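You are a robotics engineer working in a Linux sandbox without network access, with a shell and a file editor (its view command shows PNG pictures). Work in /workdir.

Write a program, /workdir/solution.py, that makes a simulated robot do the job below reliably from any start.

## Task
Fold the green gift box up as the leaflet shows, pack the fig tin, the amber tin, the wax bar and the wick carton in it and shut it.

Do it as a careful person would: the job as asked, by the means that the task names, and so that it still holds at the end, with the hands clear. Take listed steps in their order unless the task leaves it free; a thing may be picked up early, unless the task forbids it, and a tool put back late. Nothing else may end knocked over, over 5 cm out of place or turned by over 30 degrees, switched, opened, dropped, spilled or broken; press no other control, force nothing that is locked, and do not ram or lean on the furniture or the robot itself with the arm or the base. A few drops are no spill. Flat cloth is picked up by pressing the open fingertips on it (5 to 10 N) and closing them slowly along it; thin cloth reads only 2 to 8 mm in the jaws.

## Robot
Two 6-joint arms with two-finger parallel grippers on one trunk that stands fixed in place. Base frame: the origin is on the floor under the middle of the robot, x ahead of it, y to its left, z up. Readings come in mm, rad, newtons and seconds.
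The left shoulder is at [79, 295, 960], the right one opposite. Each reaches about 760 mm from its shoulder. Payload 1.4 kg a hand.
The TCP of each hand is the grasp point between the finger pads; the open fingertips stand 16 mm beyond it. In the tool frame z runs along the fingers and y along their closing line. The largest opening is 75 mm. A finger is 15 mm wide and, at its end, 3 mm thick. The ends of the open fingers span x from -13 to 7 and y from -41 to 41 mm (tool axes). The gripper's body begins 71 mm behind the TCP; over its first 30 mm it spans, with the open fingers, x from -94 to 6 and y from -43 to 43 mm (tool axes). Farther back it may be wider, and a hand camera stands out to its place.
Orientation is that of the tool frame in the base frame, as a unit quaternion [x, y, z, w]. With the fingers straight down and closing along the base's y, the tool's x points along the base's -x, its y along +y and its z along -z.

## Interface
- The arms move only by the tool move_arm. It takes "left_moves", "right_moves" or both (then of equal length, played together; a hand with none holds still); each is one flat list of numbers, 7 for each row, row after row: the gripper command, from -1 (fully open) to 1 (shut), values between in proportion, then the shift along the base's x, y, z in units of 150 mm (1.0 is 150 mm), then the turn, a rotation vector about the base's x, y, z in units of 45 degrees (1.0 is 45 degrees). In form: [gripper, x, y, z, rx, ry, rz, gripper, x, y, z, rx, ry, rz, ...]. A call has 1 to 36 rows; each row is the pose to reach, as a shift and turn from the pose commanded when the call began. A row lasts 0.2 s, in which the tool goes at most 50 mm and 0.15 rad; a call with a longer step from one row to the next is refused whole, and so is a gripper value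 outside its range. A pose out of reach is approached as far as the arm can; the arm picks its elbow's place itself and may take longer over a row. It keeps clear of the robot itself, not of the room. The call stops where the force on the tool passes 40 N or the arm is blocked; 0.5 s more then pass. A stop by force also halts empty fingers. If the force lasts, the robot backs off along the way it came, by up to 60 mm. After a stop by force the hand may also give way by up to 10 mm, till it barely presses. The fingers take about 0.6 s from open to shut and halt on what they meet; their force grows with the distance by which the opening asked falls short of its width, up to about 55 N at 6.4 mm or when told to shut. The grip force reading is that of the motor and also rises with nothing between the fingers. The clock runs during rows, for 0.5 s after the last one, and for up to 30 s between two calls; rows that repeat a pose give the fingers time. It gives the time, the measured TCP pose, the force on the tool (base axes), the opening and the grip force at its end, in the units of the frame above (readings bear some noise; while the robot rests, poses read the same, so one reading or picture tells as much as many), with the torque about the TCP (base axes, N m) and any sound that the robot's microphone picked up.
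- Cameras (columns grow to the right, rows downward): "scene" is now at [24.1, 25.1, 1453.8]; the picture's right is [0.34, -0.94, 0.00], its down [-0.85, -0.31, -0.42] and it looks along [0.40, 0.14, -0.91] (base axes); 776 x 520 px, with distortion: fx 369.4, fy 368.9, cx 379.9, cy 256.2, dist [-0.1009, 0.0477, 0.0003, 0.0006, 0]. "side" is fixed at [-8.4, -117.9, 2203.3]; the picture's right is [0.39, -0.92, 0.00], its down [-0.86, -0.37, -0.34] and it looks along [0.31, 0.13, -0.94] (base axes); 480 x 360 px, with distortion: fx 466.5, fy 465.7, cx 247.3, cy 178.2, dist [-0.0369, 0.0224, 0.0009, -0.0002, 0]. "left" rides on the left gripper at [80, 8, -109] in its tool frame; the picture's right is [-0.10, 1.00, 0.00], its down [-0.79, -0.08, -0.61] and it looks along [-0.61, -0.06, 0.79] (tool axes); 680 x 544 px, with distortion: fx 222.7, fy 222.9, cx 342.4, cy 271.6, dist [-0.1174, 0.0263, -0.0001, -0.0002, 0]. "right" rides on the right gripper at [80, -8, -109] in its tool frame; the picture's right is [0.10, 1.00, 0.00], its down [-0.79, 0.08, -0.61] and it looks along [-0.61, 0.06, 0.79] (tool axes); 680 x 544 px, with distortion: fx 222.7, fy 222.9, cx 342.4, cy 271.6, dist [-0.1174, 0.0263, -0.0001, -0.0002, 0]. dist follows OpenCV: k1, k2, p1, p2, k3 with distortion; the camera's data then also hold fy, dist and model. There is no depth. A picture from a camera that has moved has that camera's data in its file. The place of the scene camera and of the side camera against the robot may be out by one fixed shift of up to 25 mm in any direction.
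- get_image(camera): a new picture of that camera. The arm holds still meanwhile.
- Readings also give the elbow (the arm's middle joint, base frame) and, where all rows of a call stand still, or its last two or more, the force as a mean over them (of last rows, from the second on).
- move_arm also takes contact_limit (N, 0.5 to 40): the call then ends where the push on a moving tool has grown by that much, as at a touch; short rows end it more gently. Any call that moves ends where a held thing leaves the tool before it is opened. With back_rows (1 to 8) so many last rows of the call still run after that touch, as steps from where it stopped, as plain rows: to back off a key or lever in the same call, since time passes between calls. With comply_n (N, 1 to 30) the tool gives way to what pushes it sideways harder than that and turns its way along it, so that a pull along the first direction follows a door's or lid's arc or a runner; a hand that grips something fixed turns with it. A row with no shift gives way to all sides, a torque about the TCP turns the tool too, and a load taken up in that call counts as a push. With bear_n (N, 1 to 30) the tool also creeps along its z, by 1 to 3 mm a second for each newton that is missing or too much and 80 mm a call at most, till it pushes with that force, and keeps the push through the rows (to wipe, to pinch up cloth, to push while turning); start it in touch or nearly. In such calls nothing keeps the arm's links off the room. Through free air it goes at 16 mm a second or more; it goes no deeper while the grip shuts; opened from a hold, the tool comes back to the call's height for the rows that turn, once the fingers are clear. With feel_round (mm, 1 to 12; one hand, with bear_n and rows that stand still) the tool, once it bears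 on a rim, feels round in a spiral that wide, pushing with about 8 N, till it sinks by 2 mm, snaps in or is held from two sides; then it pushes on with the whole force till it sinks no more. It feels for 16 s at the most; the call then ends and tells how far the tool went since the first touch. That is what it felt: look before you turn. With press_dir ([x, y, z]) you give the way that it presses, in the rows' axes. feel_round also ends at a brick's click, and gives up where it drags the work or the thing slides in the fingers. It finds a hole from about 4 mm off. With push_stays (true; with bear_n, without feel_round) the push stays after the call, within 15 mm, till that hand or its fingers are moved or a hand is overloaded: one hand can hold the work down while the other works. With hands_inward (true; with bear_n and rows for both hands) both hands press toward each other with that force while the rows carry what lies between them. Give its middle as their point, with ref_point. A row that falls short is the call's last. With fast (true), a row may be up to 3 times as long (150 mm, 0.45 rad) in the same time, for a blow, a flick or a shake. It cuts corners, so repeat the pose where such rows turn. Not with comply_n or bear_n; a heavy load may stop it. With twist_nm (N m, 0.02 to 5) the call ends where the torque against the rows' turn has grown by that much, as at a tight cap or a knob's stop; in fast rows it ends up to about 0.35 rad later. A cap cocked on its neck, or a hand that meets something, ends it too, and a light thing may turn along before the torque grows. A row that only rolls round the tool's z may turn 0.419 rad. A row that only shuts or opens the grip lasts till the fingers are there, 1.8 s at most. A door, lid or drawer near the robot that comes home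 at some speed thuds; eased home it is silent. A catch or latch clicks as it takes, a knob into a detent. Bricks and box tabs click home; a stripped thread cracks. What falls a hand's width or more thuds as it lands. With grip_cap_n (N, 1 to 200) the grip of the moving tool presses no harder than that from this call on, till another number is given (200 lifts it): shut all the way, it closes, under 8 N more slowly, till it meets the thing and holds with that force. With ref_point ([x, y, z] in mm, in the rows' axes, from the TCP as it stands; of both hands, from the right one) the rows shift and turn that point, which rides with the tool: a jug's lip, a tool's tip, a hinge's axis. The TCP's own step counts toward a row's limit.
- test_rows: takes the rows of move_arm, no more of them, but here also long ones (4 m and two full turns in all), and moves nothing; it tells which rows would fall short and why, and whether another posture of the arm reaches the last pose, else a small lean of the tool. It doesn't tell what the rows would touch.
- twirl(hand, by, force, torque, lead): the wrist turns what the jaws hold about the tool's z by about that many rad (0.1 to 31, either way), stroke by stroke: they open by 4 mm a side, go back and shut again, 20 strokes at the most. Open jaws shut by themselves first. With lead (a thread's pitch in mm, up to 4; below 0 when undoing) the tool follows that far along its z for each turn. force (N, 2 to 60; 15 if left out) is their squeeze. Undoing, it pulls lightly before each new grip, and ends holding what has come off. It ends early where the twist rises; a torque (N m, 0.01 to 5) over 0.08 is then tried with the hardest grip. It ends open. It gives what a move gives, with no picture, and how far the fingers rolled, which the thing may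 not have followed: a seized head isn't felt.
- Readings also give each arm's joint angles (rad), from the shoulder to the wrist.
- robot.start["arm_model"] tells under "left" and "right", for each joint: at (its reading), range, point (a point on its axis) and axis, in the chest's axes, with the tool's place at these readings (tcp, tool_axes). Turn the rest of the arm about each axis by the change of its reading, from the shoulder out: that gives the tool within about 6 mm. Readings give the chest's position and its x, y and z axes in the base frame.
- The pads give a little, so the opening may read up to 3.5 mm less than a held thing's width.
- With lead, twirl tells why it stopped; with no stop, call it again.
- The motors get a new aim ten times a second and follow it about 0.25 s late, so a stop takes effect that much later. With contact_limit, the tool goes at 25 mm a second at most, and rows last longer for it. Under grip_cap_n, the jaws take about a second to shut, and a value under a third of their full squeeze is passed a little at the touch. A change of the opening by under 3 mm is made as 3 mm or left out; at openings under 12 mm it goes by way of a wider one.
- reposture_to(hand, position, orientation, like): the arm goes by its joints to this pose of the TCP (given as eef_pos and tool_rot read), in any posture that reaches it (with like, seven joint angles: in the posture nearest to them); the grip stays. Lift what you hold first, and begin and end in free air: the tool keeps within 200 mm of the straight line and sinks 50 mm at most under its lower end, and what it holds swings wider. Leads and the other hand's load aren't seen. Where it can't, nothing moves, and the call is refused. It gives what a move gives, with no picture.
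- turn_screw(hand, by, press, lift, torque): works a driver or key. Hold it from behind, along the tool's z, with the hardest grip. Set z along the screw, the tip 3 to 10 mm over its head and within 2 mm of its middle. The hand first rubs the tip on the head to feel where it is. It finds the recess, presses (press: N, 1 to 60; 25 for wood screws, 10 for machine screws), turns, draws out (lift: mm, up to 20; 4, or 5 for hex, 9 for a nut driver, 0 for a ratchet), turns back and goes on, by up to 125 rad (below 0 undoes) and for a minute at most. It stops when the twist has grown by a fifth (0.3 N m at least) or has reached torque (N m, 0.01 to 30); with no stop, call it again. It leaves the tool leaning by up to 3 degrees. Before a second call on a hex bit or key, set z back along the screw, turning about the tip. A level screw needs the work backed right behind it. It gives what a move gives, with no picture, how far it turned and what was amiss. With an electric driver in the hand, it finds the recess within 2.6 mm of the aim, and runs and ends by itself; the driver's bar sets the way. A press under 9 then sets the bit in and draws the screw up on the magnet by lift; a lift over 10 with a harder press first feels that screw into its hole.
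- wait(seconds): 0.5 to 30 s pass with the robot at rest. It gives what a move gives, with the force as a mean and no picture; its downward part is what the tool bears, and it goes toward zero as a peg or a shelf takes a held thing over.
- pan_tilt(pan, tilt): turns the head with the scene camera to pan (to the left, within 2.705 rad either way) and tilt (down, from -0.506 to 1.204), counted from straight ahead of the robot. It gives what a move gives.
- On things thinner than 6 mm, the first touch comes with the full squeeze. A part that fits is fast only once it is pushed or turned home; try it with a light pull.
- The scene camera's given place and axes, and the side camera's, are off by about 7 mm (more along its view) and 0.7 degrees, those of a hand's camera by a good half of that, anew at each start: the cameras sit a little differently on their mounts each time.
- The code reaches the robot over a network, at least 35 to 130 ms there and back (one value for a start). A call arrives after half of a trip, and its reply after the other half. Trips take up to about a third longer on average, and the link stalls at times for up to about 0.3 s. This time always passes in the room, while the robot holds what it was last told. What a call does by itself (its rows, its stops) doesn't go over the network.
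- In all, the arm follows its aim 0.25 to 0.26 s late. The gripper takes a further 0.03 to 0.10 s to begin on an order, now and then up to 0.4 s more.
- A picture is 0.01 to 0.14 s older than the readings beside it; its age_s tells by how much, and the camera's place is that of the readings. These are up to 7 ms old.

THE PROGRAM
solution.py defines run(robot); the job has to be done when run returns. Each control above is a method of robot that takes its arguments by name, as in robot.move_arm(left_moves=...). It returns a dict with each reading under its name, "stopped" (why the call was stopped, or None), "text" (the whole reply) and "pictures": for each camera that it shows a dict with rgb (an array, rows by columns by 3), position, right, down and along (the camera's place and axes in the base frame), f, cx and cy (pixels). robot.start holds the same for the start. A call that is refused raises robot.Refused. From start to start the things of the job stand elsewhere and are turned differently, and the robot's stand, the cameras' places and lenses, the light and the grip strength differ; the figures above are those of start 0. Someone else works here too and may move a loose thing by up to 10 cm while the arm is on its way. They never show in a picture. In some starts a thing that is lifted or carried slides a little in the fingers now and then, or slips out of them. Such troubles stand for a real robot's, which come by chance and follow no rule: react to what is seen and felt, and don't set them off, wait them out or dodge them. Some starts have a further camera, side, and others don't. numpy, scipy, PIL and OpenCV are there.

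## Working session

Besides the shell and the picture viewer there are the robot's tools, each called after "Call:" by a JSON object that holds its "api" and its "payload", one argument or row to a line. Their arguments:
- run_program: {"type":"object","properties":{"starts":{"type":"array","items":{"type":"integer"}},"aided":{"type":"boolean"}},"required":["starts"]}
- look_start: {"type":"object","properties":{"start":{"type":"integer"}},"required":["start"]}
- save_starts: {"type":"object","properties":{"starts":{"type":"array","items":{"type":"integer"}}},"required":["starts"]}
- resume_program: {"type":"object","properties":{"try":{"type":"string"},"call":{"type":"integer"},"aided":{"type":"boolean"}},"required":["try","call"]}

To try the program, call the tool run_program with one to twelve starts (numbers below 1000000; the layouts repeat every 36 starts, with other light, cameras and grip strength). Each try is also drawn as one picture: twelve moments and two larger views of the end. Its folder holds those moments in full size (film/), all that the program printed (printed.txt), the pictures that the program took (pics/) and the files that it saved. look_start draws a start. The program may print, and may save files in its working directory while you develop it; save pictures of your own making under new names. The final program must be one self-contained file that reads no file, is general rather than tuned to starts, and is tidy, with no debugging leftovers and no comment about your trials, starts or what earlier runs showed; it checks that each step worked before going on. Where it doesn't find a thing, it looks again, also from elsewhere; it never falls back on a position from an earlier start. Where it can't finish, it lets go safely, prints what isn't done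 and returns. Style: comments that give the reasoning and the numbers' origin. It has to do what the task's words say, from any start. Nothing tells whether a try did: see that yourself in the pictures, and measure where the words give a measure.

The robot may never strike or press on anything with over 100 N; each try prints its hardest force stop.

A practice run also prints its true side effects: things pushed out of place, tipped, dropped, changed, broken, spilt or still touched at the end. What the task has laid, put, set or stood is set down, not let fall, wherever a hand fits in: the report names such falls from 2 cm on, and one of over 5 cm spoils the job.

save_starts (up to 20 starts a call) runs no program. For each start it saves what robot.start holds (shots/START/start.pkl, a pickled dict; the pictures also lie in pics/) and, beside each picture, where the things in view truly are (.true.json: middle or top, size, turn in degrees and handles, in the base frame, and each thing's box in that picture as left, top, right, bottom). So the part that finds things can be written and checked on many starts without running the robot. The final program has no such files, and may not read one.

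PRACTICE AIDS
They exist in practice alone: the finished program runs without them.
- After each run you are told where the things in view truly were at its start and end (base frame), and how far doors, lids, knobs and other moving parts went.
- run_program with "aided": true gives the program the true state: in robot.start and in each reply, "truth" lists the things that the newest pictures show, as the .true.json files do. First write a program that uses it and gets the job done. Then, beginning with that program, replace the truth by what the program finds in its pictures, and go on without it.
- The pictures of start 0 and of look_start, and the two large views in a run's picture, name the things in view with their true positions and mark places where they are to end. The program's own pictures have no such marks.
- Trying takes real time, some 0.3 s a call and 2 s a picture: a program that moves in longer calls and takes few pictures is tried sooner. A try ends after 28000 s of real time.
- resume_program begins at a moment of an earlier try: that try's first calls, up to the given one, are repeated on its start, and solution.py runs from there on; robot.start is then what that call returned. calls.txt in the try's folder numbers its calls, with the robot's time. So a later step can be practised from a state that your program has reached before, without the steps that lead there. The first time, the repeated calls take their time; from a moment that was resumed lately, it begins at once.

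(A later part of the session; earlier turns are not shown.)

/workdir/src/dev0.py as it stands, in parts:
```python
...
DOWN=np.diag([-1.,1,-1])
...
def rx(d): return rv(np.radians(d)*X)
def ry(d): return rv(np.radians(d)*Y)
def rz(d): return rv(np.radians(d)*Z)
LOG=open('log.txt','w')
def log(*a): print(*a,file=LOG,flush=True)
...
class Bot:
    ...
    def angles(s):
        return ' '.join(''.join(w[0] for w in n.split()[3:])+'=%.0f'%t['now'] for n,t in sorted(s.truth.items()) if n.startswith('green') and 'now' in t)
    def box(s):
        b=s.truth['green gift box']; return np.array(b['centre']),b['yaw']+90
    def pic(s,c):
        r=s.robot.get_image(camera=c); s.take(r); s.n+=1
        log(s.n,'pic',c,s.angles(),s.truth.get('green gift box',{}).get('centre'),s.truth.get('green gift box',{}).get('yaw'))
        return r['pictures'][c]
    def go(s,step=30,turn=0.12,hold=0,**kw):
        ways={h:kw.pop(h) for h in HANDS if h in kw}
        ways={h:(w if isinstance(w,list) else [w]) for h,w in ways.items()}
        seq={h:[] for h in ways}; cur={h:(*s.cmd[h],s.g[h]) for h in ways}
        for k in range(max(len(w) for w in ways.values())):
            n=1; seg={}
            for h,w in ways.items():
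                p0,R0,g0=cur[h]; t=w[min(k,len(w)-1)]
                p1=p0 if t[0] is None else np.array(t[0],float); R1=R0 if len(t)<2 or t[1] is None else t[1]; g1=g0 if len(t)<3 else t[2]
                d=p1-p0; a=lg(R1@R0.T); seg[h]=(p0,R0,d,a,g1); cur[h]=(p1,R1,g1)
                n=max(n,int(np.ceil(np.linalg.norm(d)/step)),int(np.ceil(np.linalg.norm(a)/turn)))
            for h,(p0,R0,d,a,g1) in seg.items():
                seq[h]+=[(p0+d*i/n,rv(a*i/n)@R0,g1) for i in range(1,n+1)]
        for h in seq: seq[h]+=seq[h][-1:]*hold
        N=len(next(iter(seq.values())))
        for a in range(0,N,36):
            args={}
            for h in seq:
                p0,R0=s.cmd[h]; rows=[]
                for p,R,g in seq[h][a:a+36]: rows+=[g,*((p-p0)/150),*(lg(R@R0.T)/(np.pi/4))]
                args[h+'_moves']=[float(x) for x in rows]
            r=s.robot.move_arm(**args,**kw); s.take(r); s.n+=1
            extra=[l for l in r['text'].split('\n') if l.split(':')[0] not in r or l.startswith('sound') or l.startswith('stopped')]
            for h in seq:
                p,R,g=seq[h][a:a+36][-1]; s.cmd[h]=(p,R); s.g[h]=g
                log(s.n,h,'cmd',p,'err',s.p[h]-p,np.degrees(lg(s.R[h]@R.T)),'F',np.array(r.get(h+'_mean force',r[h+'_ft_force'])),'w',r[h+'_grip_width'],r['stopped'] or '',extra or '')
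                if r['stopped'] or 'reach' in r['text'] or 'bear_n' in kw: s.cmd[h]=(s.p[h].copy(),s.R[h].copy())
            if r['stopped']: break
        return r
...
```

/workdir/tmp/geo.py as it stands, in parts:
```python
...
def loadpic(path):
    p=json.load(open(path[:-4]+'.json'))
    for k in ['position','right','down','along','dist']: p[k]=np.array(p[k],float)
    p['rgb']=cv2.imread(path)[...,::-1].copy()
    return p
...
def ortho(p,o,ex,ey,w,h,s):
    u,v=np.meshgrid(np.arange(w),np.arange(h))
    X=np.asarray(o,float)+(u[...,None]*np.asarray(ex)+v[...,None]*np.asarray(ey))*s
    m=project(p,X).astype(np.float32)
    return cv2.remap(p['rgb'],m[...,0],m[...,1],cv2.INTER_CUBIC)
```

Call:
{"api": "run_program", "payload": {
  "starts": [13],
  "aided": true
}}

```text
start 13: the program ran to its end; ended at 25 s after 25 calls; force stops 0; side effects: none; picture: runs/004_start13/film.png
truly, at the start (base frame, mm): green gift box middle [398.0, -27.0, 741.0], turned -88.0 degrees; fig tin middle [269.0, -210.0, 749.0], turned -6.0 degrees; green gift box inside top [400.0, -27.0, 742.0], turned -88.0 degrees; amber tin middle [400.0, -235.0, 749.0], turned 120.0 degrees; wax bar middle [327.0, 194.0, 749.0], turned -88.0 degrees; wick carton middle [246.0, 240.0, 749.0], turned -96.0 degrees; green gift box right side middle [403.0, -138.0, 741.0], turned to -0.0 degrees (shut 90.0, open 0.0); green gift box right front ear middle [311.0, -141.0, 741.0], turned to -0.0 degrees (shut 90.0, open 0.0); green gift box left side middle [394.0, 83.0, 741.0], turned to -0.0 degrees (shut 90.0, open 0.0); green gift box left front ear middle [302.0, 80.0, 741.0], turned to -0.0 degrees (shut 90.0, open 0.0); green gift box right back ear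 middle [492.0, -134.0, 741.0], turned to 0.0 degrees (shut 90.0, open 0.0); green gift box front wall middle [308.0, -31.0, 741.0], turned to -0.0 degrees (shut 90.0, open 0.0); green gift box left back ear middle [483.0, 87.0, 741.0], turned to 0.0 degrees (shut 90.0, open 0.0); green gift box wall top middle [281.0, -32.0, 741.0], turned to -0.0 degrees (shut 90.0, open 0.0); green gift box inner wall middle [254.0, -33.0, 741.0], turned to -0.0 degrees (shut 90.0, open 0.0); green gift box back wall middle [488.0, -24.0, 741.0], turned to -0.0 degrees (shut 90.0, open 0.0)
truly, at the end (base frame, mm): green gift box middle [398.0, -27.0, 741.0], turned -88.0 degrees; fig tin middle [269.0, -210.0, 749.0], turned -6.0 degrees; green gift box inside top [400.0, -27.0, 742.0], turned -88.0 degrees; amber tin middle [400.0, -235.0, 749.0], turned 120.0 degrees; wax bar middle [327.0, 194.0, 749.0], turned -88.0 degrees; wick carton middle [246.0, 240.0, 749.0], turned -96.0 degrees; green gift box left side middle [394.0, 83.0, 741.0], turned to -0.0 degrees (shut 90.0, open 0.0); green gift box back wall middle [488.0, -24.0, 741.0], turned to -0.0 degrees (shut 90.0, open 0.0); green gift box front wall middle [308.0, -31.0, 741.0], turned to -0.0 degrees (shut 90.0, open 0.0); green gift box left back ear middle [483.0, 87.0, 741.0], turned to 0.0 degrees (shut 90.0, open 0.0); green gift box left front ear middle [302.0, 80.0, 741.0], turned to -0.0 degrees (shut 90.0, open 0.0); green gift box wall top middle [281.0, -32.0, 741.0], turned to -0.0 degrees (shut 90.0, open 0.0); green gift box right side middle [403.0, -138.0, 741.0], turned to -0.0 degrees (shut 90.0, open 0.0); green gift box inner wall middle [254.0, -33.0, 741.0], turned to -0.0 degrees (shut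 90.0, open 0.0); green gift box right back ear middle [492.0, -134.0, 741.0], turned to 0.0 degrees (shut 90.0, open 0.0); green gift box lid middle [574.0, -20.0, 741.0], turned to -0.0 degrees (shut 90.0, open 0.0)
truly, parts that move: green gift box right side turns from 90 (shut) to 0 (open) degrees: -0 at the start, -0 to -0 on the way, -0 at the end; green gift box right front ear turns from 90 (shut) to 0 (open) degrees: -0 at the start, -0 to -0 on the way, -0 at the end; green gift box left side turns from 90 (shut) to 0 (open) degrees: -0 at the start, -0 to -0 on the way, -0 at the end; green gift box left front ear turns from 90 (shut) to 0 (open) degrees: -0 at the start, -0 to -0 on the way, -0 at the end; green gift box right back ear turns from 90 (shut) to 0 (open) degrees: 0 at the start, 0 to 0 on the way, 0 at the end; green gift box front wall turns from 90 (shut) to 0 (open) degrees: -0 at the start, -0 to -0 on the way, -0 at the end; green gift box left back ear turns from 90 (shut) to 0 (open) degrees: 0 at the start, 0 to 0 on the way, 0 at the end; green gift box wall top turns from 90 (shut) to 0 (open) degrees: -0 at the start, -0 to -0 on the way, -0 at the end
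/workdir/runs/004_start13 ['src', 'shots', 'solution.py']
```

```bash
cd /workdir; cut -c1-170 runs/004_start13/log.txt; ls runs/004_start13/pics/*.png | xargs -n1 basename | tr '\n' ' '
cat > tmp/m.py <<'E'
import sys,cv2,numpy as np,glob
# usage: m.py run cols scale names...   (hand pictures are turned upright)
run=sorted(glob.glob(f'/workdir/runs/{sys.argv[1]}*'))[-1]; cols=int(sys.argv[2]); sc=float(sys.argv[3]); names=sys.argv[4:]
fs=sorted(glob.glob(run+'/pics/*.png'))
if names and names[0].startswith('last'): fs=fs[-int(names[0][4:]):]
elif names: fs=[f for n in names for f in fs if n in f.split('/')[-1]]
else: fs=[f for f in fs if '/000_' not in f]
ims=[]
for f in fs:
    im=cv2.imread(f)
    if 'left' in f or 'right' in f: im=im[::-1,::-1]
    elif 'scene' in f: im=im[:,48:728]
    im=np.clip(im*min(2.0,150/np.percentile(im,75)),0,255).astype(np.uint8)
    im=cv2.resize(im,(int(680*sc),int(544*sc)),interpolation=cv2.INTER_AREA if sc<1 else cv2.INTER_CUBIC)
    cv2.putText(im,f.split('/')[-1][:-4],(4,18),0,0.6,(0,255,255),2); ims.append(im)
while len(ims)%cols: ims.append(ims[0]*0)
cv2.imwrite('/workdir/tmp/a.png',np.vstack([np.hstack(ims[i:i+cols]) for i in range(0,len(ims),cols)]))
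E
python3 tmp/m.py 004 3 0.85 last6
```

```text
<class 'list'>
1 left cmd [380. 250. 880.] err [1.9 0.2 4.8] [ 0.2 -0.7  0.1] F [ 0.4 -0.8  2. ] w 75.0  
1 right cmd [ 380. -330.  880.] err [0.3 3.6 5.8] [-0.3 -0.6 -0.3] F [0.5 0.3 1.7] w 75.0  
2 left cmd [380. 250. 880.] err [1.6 0.2 4.7] [ 0.2 -0.6  0.1] F [ 0.8 -0.5  1.7] w 75.0  
2 right cmd [ 380. -330.  880.] err [0.1 3.3 5.6] [-0.3 -0.5 -0.3] F [-0.9  0.4  1.2] w 75.0  
3 pic left bw=-0 fw=-0 iw=-0 lbe=0 lfe=-0 llw=0 ls=-0 rbe=0 rfe=-0 rlw=0 rs=-0 wt=-0 [398.0, -27.0, 741.0] -88.0
4 pic right bw=-0 fw=-0 iw=-0 lbe=0 lfe=-0 llw=0 ls=-0 rbe=0 rfe=-0 rlw=0 rs=-0 wt=-0 [398.0, -27.0, 741.0] -88.0
5 left cmd [380. 250. 880.] err [1.8 0.2 4.5] [ 0.2 -0.6  0.1] F [ 0.1 -0.4  1.5] w 50.0  
5 right cmd [ 380. -330.  880.] err [0.  3.3 5.5] [-0.3 -0.6 -0.3] F [-0.4  0.4  1.3] w 50.0  
6 pic left bw=-0 fw=-0 iw=-0 lbe=0 lfe=-0 llw=0 ls=-0 rbe=0 rfe=-0 rlw=0 rs=-0 wt=-0 [398.0, -27.0, 741.0] -88.0
7 pic right bw=-0 fw=-0 iw=-0 lbe=0 lfe=-0 llw=0 ls=-0 rbe=0 rfe=-0 rlw=0 rs=-0 wt=-0 [398.0, -27.0, 741.0] -88.0
8 left cmd [380. 250. 880.] err [1.8 0.3 4.4] [ 0.2 -0.6  0.1] F [ 0.4 -0.3  1.3] w 25.1  
8 right cmd [ 380. -330.  880.] err [-0.1  3.1  5.5] [-0.2 -0.3 -0.1] F [-0.6  0.5  0.7] w 25.1  
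9 pic left bw=-0 fw=-0 iw=-0 lbe=0 lfe=-0 llw=0 ls=-0 rbe=0 rfe=-0 rlw=0 rs=-0 wt=-0 [398.0, -27.0, 741.0] -88.0
10 pic right bw=-0 fw=-0 iw=-0 lbe=0 lfe=-0 llw=0 ls=-0 rbe=0 rfe=-0 rlw=0 rs=-0 wt=-0 [398.0, -27.0, 741.0] -88.0
11 left cmd [380. 250. 880.] err [1.9 0.3 4.2] [ 0.2 -0.6  0.1] F [ 0.3 -0.3  1.3] w 0.0  
11 right cmd [ 380. -330.  880.] err [-0.2  3.   5.6] [-0.2 -0.3 -0.2] F [-0.8  0.4  0.9] w 0.0  
12 pic left bw=-0 fw=-0 iw=-0 lbe=0 lfe=-0 llw=0 ls=-0 rbe=0 rfe=-0 rlw=0 rs=-0 wt=-0 [398.0, -27.0, 741.0] -88.0
13 pic right bw=-0 fw=-0 iw=-0 lbe=0 lfe=-0 llw=0 ls=-0 rbe=0 rfe=-0 rlw=0 rs=-0 wt=-0 [398.0, -27.0, 741.0] -88.0
14 left cmd [400. 170. 900.] err [-0.5 -0.4  1.2] [ 0.5 -0.3  0.4] F [-1.6  0.7 -1.1] w 74.9  
15 right cmd [400.  20. 860.] err [ 3.1 -0.7  3.4] [ 1.1 -0.1  0.1] F [-8.  -7.4 -1.5] w 0.0  
16 pic left bw=-0 fw=-0 iw=-0 lbe=0 lfe=-0 llw=0 ls=-0 l=-0 rbe=0 rfe=-0 rlw=0 rs=-0 wt=-0 [398.0, -27.0, 741.0] -88.0
17 pic scene bw=-0 fw=-0 iw=-0 lbe=0 lfe=-0 llw=0 ls=-0 l=-0 rbe=0 rfe=-0 rlw=0 rs=-0 wt=-0 [398.0, -27.0, 741.0] -88.0
18 right cmd [400.   0. 860.] err [-1.4 -3.5 -7.7] [-0.7  0.9 -0.6] F [ 3.7  2.8 -0.4] w 0.0  
19 pic left bw=-0 fw=-0 iw=-0 lbe=0 lfe=-0 llw=0 ls=-0 l=-0 rbe=0 rfe=-0 rlw=0 rs=-0 wt=-0 [398.0, -27.0, 741.0] -88.0
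20 right cmd [400.   0. 860.] err [-1.3 -3.2 -7.8] [-0.6  0.8 -0.6] F [ 2.   1.5 -0.6] w 75.0  
21 pic left bw=-0 fw=-0 iw=-0 lbe=0 lfe=-0 llw=0 ls=-0 l=-0 rbe=0 rfe=-0 rlw=0 rs=-0 wt=-0 [398.0, -27.0, 741.0] -88.0
22 right cmd [400.   0. 860.] err [-0.5  1.9  4.4] [ 0.4 -0.4  0.6] F [-6.9 -6.6 -1.4] w 75.0  
23 pic left bw=-0 fw=-0 iw=-0 lbe=0 lfe=-0 llw=0 ls=-0 l=-0 rbe=0 rfe=-0 rlw=0 rs=-0 wt=-0 [398.0, -27.0, 741.0] -88.0
24 right cmd [400.  20. 860.] err [-2.2  1.5 -2. ] [-0.1  0.3  0.8] F [4.1 3.4 0.5] w 75.0  
25 pic left bw=-0 fw=-0 iw=-0 lbe=0 lfe=-0 llw=0 ls=-0 l=-0 rbe=0 rfe=-0 rlw=0 rs=-0 wt=-0 [398.0, -27.0, 741.0] -88.0
000_left.png 000_right.png 000_scene.png 000_side.png 003_left.png 004_right.png 006_left.png 008_right.png 010_left.png 011_right.png 013_left.png 014_right.png 018_left.png 019_scene.png 021_left.png 024_left.png 026_left.png 028_left.png 
```

View /workdir/tmp/a.png

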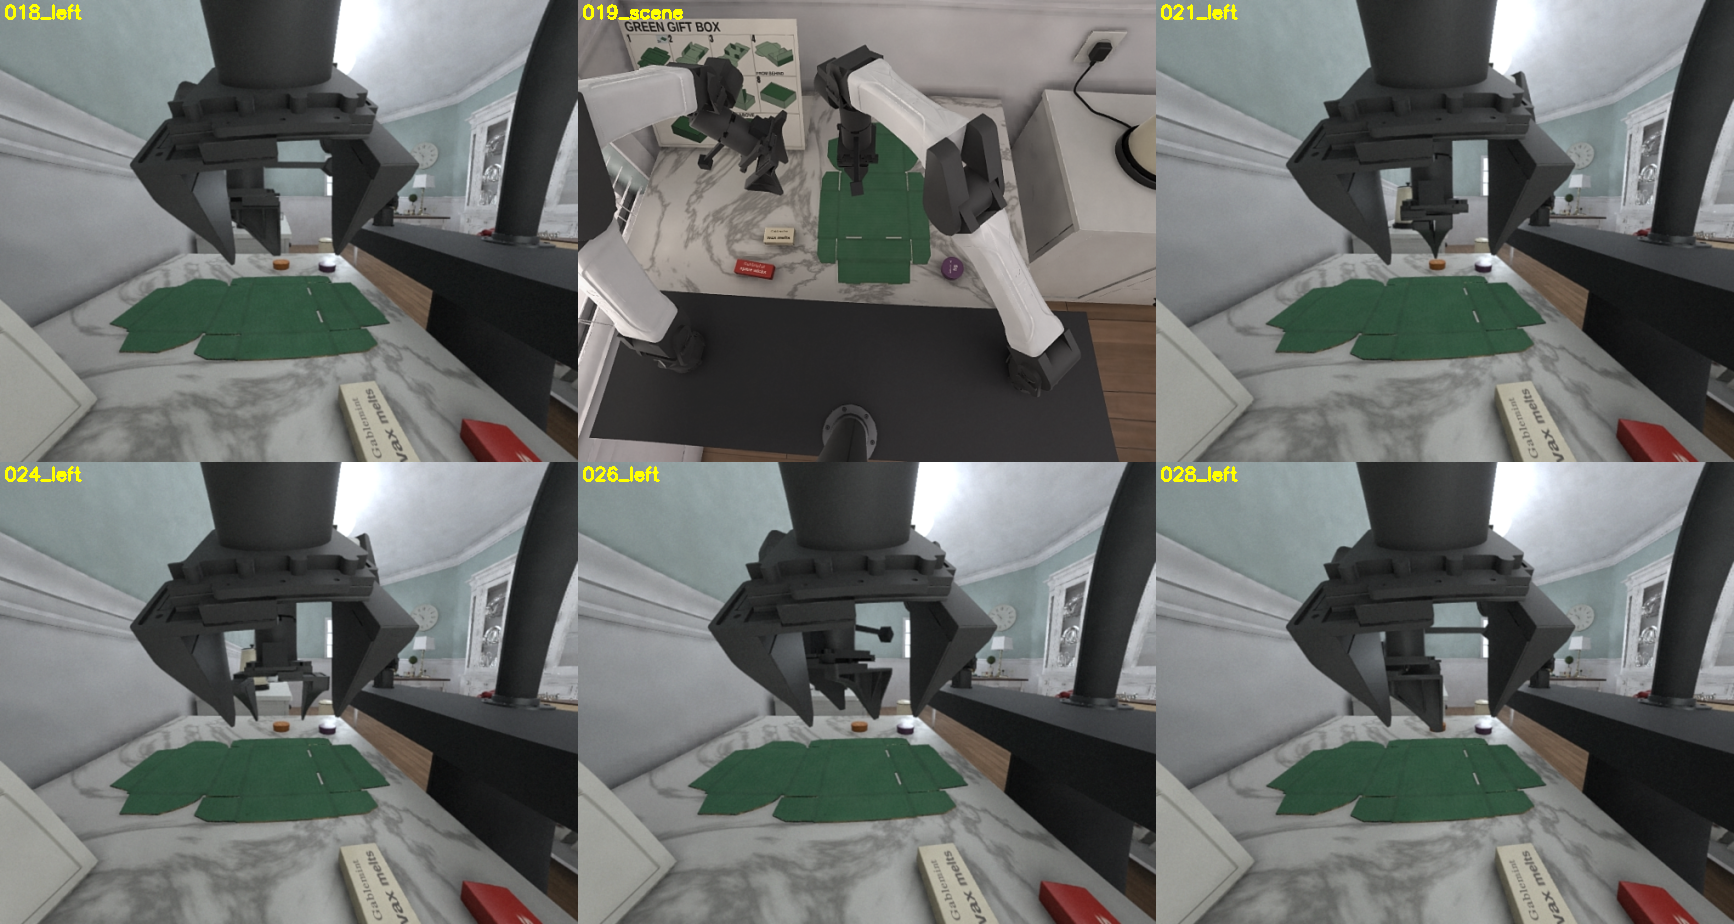

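```bash
cd /workdir; python3 - <<'E'
import sys; sys.path.insert(0,'/workdir/tmp')
from geo import *
from scipy.spatial.transform import Rotation as Rot
D=np.diag([-1.,1,-1]); Rz=Rot.from_rotvec([0,0,np.pi/2]).as_matrix()
outs=[]
for n,P,R,ax in [('018_left',[403.1,19.3,863.4],D,0),('021_left',[398.6,-3.5,852.3],Rz@D,1),('024_left',[398.7,-3.2,852.2],Rz@D,1)]:
    p=loadpic(f'runs/004_start13/pics/{n}.png')
    ex=R[:,ax]; ez=R[:,2]
    o=np.array(P)-ex*110-ez*160
    im=np.clip(ortho(p,o,ex,ez,600,540,0.36667)*2.2,0,255).astype(np.uint8)
    for k in range(-100,101,20):
        x=int((k+110)/0.36667); cv2.line(im,(x,0),(x,540),(255,255,0) if k==0 else (0,120,255),1); cv2.putText(im,str(k),(x+1,12),0,0.4,(255,0,0))
    for k in range(-140,31,20):
        y=int((k+160)/0.36667); cv2.line(im,(0,y),(600,y),(255,255,0) if k==0 else (0,120,255),1); cv2.putText(im,str(k),(0,y-2),0,0.4,(255,0,0))
    outs.append(im)
o2=[]
for n in ['004_right','011_right','014_right']:
    im=cv2.imread(f'runs/004_start13/pics/{n}.png')[::-1,::-1][120:330,180:480]
    o2.append(cv2.resize(np.clip(im*2.0,0,255).astype(np.uint8),None,fx=2,fy=2,interpolation=cv2.INTER_CUBIC))
cv2.imwrite('tmp/a.png',np.vstack([np.hstack(outs)[...,::-1],np.hstack(o2)]))
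E
```

```text
(no output)
```

View /workdir/tmp/a.png

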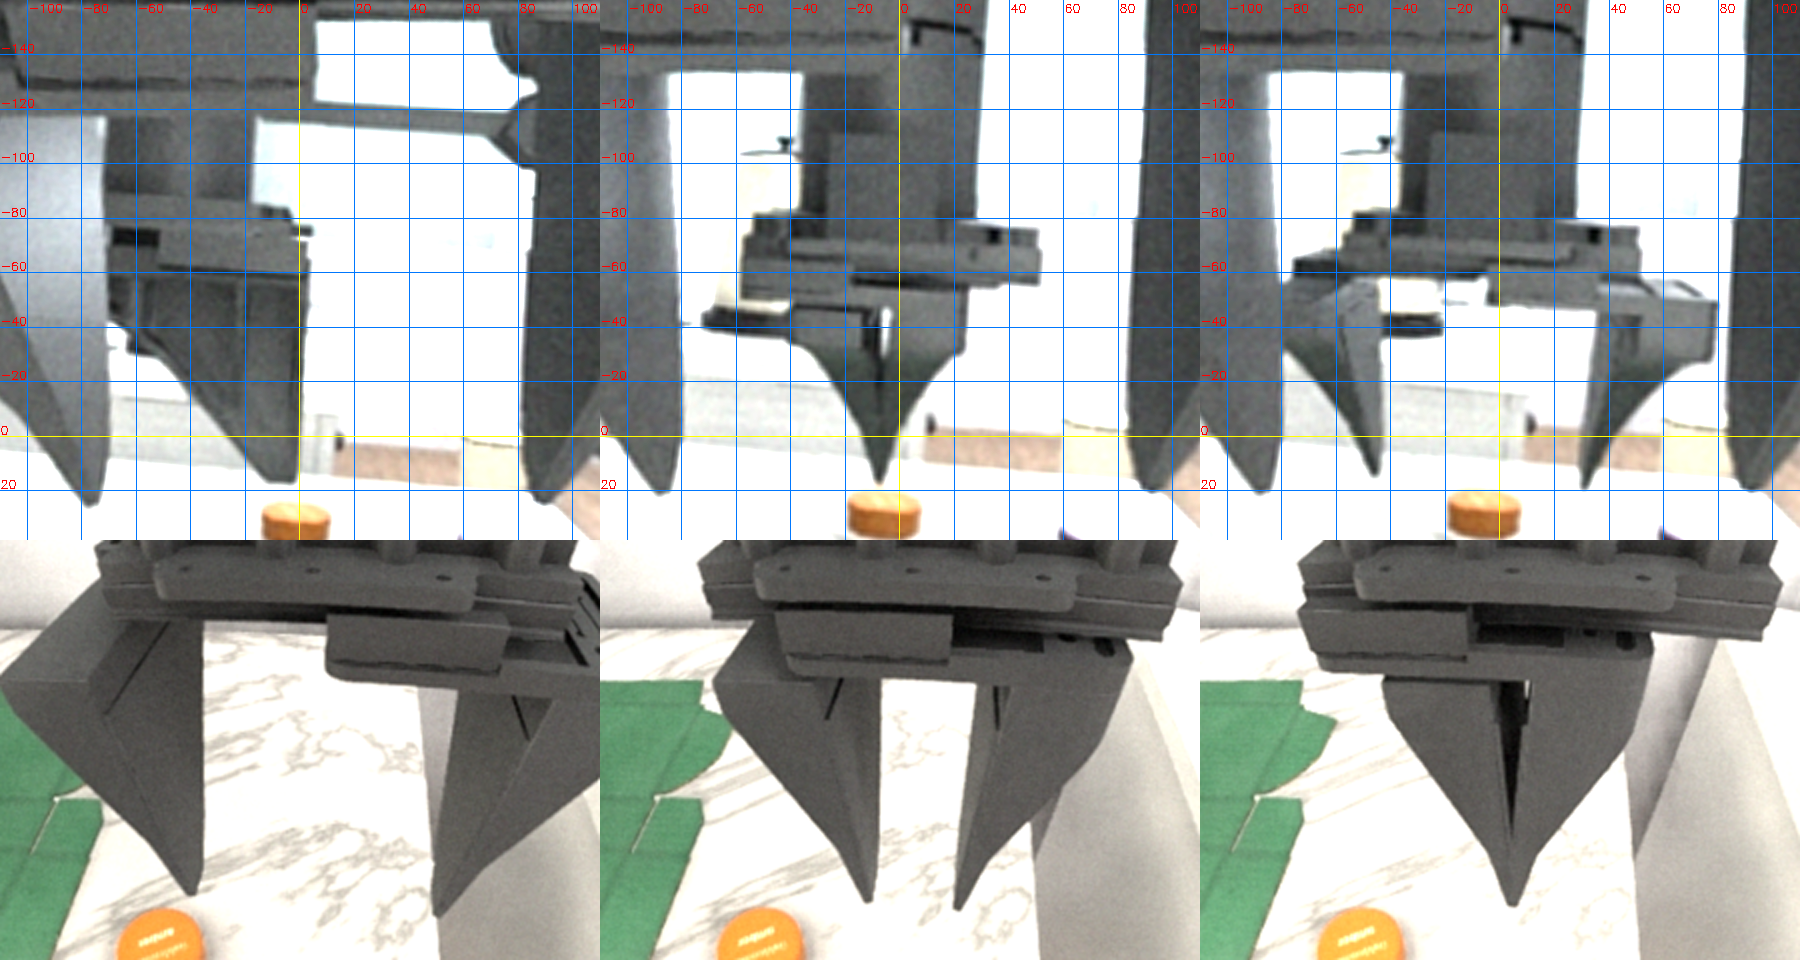

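```bash
cd /workdir; cat >> src/dev0.py <<'E'
def tip(p,R,g=None):
    p=np.array(p,float)-16*R[:,2]
    return (p,R) if g is None else (p,R,g)
E
sed -i "s/r\['stopped'\] or '',extra or '')/r['stopped'] or '',extra or '',s.angles() if SHOW else '')/; s/^LOG=open/SHOW=True\nLOG=open/" src/dev0.py
sed -i "s/and 'now' in t)$/and 'now' in t and abs(t['now'])>0.9)/" src/dev0.py
cat > tmp/e.py <<'E'
def run(robot):
    b=Bot(robot)
    c,yaw=b.box(); B=rz(yaw)
    def P(u,v,z): return np.array([c[0],c[1],740])+B@[u,v,z]
    RL=B@rz(-90)@ry(-30)@DOWN; RR=B@rx(35)@DOWN
    b.go(left=tip(P(0,40,80),RL,1),right=tip(P(0,-160,80),RR,1))
    b.go(left=tip(P(0,40,15),RL,1),right=tip(P(0,-160,15),RR,1),step=15,hold=2)
    b.pic('left'); b.pic('right')
    for z in (5,0,-5,-10):
        b.go(left=tip(P(0,40,z),RL,1),right=tip(P(0,-160,z),RR,1),step=5,hold=2)
    b.go(right=tip(P(0,-160,-5),RR,1),step=5,hold=2)
    b.pic('right')
    for v in (-145,-135,-125,-115,-105):
        b.go(right=tip(P(0,v,-5),RR,1),step=4,hold=2)
        b.pic('right')
    for v,z in ((-105,5),(-100,15),(-90,25),(-75,30)):
        b.go(right=tip(P(0,v,z),RR,1),step=4,hold=2)
        b.pic('right')
    b.go(right=tip(P(0,-160,40),RR,1),hold=2)
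    b.pic('right'); b.pic('left')
    robot.wait(seconds=20)
    b.pic('scene')
E
cat src/dev0.py tmp/e.py > solution.py
```

```text
(no output)
```

Call:
{"api": "run_program", "payload": {
  "starts": [13],
  "aided": true
}}

```text
start 13: the program ran to its end; ended at 49 s after 33 calls; force stops 0; side effects: gift is still touched; picture: runs/005_start13/film.png
truly, at the start (base frame, mm): green gift box middle [398.0, -27.0, 741.0], turned -88.0 degrees; fig tin middle [269.0, -210.0, 749.0], turned -6.0 degrees; green gift box inside top [400.0, -27.0, 742.0], turned -88.0 degrees; amber tin middle [400.0, -235.0, 749.0], turned 120.0 degrees; wax bar middle [327.0, 194.0, 749.0], turned -88.0 degrees; wick carton middle [246.0, 240.0, 749.0], turned -96.0 degrees; green gift box right side middle [403.0, -138.0, 741.0], turned to -0.0 degrees (shut 90.0, open 0.0); green gift box right front ear middle [311.0, -141.0, 741.0], turned to -0.0 degrees (shut 90.0, open 0.0); green gift box left side middle [394.0, 83.0, 741.0], turned to -0.0 degrees (shut 90.0, open 0.0); green gift box left front ear middle [302.0, 80.0, 741.0], turned to -0.0 degrees (shut 90.0, open 0.0); green gift box right back ear middle [492.0, -134.0, 741.0], turned to 0.0 degrees (shut 90.0, open 0.0); green gift box front wall middle [308.0, -31.0, 741.0], turned to -0.0 degrees (shut 90.0, open 0.0); green gift box left back ear middle [483.0, 87.0, 741.0], turned to 0.0 degrees (shut 90.0, open 0.0); green gift box wall top middle [281.0, -32.0, 741.0], turned to -0.0 degrees (shut 90.0, open 0.0); green gift box inner wall middle [254.0, -33.0, 741.0], turned to -0.0 degrees (shut 90.0, open 0.0); green gift box back wall middle [488.0, -24.0, 741.0],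 turned to -0.0 degrees (shut 90.0, open 0.0)
truly, at the end (base frame, mm): green gift box middle [398.0, -28.0, 741.0], turned -88.0 degrees; fig tin middle [269.0, -210.0, 749.0], turned -6.0 degrees; green gift box inside top [400.0, -28.0, 742.0], turned -88.0 degrees; amber tin middle [400.0, -235.0, 749.0], turned 120.0 degrees; wax bar middle [327.0, 194.0, 749.0], turned -88.0 degrees; wick carton middle [246.0, 240.0, 749.0], turned -96.0 degrees; green gift box left side middle [394.0, 83.0, 741.0], turned to 0.0 degrees (shut 90.0, open 0.0); green gift box right side middle [403.0, -138.0, 741.0], turned to -0.0 degrees (shut 90.0, open 0.0); green gift box left back ear middle [484.0, 86.0, 741.0], turned to 0.0 degrees (shut 90.0, open 0.0); green gift box back wall middle [488.0, -24.0, 741.0], turned to 0.0 degrees (shut 90.0, open 0.0); green gift box left front ear middle [303.0, 79.0, 741.0], turned to -0.0 degrees (shut 90.0, open 0.0); green gift box front wall middle [309.0, -31.0, 741.0], turned to -0.0 degrees (shut 90.0, open 0.0); green gift box right front ear middle [311.0, -141.0, 741.0], turned to 0.0 degrees (shut 90.0, open 0.0); green gift box right back ear middle [492.0, -135.0, 741.0], turned to 0.0 degrees (shut 90.0, open 0.0); green gift box wall top middle [281.0, -32.0, 741.0], turned to -0.0 degrees (shut 90.0, open 0.0); green gift box inner wall middle [255.0, -33.0, 741.0], turned to -0.0 degrees (shut 90.0, open 0.0)
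truly, parts that move: green gift box right side turns from 90 (shut) to 0 (open) degrees: -0 at the start, -0 to -0 on the way, -0 at the end; green gift box right front ear turns from 90 (shut) to 0 (open) degrees: -0 at the start, -0 to -0 on the way, 0 at the end; green gift box left side turns from 90 (shut) to 0 (open) degrees: -0 at the start, -0 to -0 on the way, 0 at the end; green gift box left front ear turns from 90 (shut) to 0 (open) degrees: -0 at the start, -0 to -0 on the way, -0 at the end; green gift box right back ear turns from 90 (shut) to 0 (open) degrees: 0 at the start, 0 to 0 on the way, 0 at the end; green gift box front wall turns from 90 (shut) to 0 (open) degrees: -0 at the start, -0 to -0 on the way, -0 at the end; green gift box left back ear turns from 90 (shut) to 0 (open) degrees: 0 at the start, 0 to 0 on the way, 0 at the end; green gift box wall top turns from 90 (shut) to 0 (open) degrees: -0 at the start, -0 to -0 on the way, -0 at the end
```

```bash
cd /workdir; cut -c1-150 runs/005_start13/log.txt | grep -v pic; python3 tmp/m.py 005 4 0.65
```

```text
1 left cmd [396.3  21.  833.9] err [-1.2  4.6  1.8] [ 0.6 -0.   0.6] F [ 2.3 -0.2  1.4] w 0.0   
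1 right cmd [ 403.9 -196.1  833.1] err [-3.5  1.2  3.1] [-0.6  0.6 -0.2] F [-6.   1.2  0.8] w 0.0   
2 left cmd [396.3  21.  768.9] err [4.1 0.1 7.2] [ 0.1 -0.8  0.5] F [ 1.  -0.5  1.7] w 0.0   
2 right cmd [ 403.9 -196.1  768.1] err [2.7 0.4 4.9] [-0.7 -0.2 -0.1] F [0.1 0.3 1.6] w 0.0   
5 left cmd [396.3  21.  758.9] err [4.3 0.1 6.3] [ 0.1 -0.8  0.4] F [ 0.8 -0.5  1.8] w 0.0   
5 right cmd [ 403.9 -196.1  758.1] err [ 2.1 -0.4  3.7] [-0.7  0.  -0.2] F [-0.6  0.2  1.7] w 0.0   
6 left cmd [396.3  21.  753.9] err [4.5 0.4 9.8] [ 0.1 -0.8  0.5] F [0.1 0.5 4.1] w 0.0   
6 right cmd [ 403.9 -196.1  753.1] err [ 2.3 -0.2  4.2] [-0.6  0.  -0.2] F [-1.   0.3  1.9] w 0.0   
7 left cmd [396.3  21.  748.9] err [ 4.2  0.  14.3] [ 0.1 -0.8  0.5] F [-0.3  1.3  7. ] w 0.0   
7 right cmd [ 403.9 -196.1  748.1] err [ 2.4 -0.5  5.8] [-0.6  0.  -0.2] F [-1.9 -0.1  3.2] w 0.0   
8 left cmd [396.3  21.  743.9] err [ 4.1 -0.2 18.8] [ 0.1 -0.8  0.5] F [-1.2  1.9 10.1] w 0.0   
8 right cmd [ 403.9 -196.1  743.1] err [ 2.3  0.4 10.3] [-0.3  0.  -0.2] F [-1.6 -0.7  5.1] w 0.0   
9 right cmd [ 403.9 -196.1  748.1] err [2.3 0.5 5.6] [-0.3  0.  -0.2] F [-0.4 -0.6  2.8] w 0.0   
11 right cmd [ 403.4 -181.1  748.1] err [  2.7 -10.6   5.8] [-0.5  0.7 -1.2] F [ 1.8 -5.8  5.2] w 0.0   
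13 right cmd [ 403.  -171.1  748.1] err [  4.6 -15.6   6.1] [-1.   0.3 -1.5] F [ 2.  -7.6  5.7] w 0.0   
15 right cmd [ 402.7 -161.1  748.1] err [  7.2 -14.8   6.3] [-1.5 -0.4 -1.3] F [ 1.7 -6.   5.1] w 0.0   
17 right cmd [ 402.3 -151.1  748.1] err [  9.3 -17.1   6.6] [-1.7 -0.5 -1.6] F [ 2.  -7.3  6.5] w 0.0   
19 right cmd [ 402.  -141.1  748.1] err [  9.8 -24.3   6.8] [-2.4 -0.4 -2. ] F [  1.3 -10.6   8.1] w 0.0   
21 right cmd [ 402.  -141.1  758.1] err [  9.9 -24.1  -2.5] [-3.5 -0.7 -1.6] F [ 2.8 -9.2  3.1] w 0.0   
23 right cmd [ 401.8 -136.1  768.1] err [  9.7 -28.2 -11.8] [-5.  -1.1 -1.1] F [ 4.6 -8.5 -0.9] w 0.0   
25 right cmd [ 401.5 -126.1  778.1] err [-2.4 -3.5 -6.4] [-1.3  0.7  0.4] F [ 3.5  0.1 -2.3] w 0.0   
27 right cmd [ 400.9 -111.1  783.1] err [-5.2 -5.7 -8.3] [-1.3  1.5  0. ] F [ 0.3 -0.4 -1.2] w 0.0   
29 right cmd [ 403.9 -196.1  793.1] err [-3.1 -0.3 -6.6] [-0.8  1.5 -0.4] F [-0.9  0.4 -1.2] w 0.0   
```

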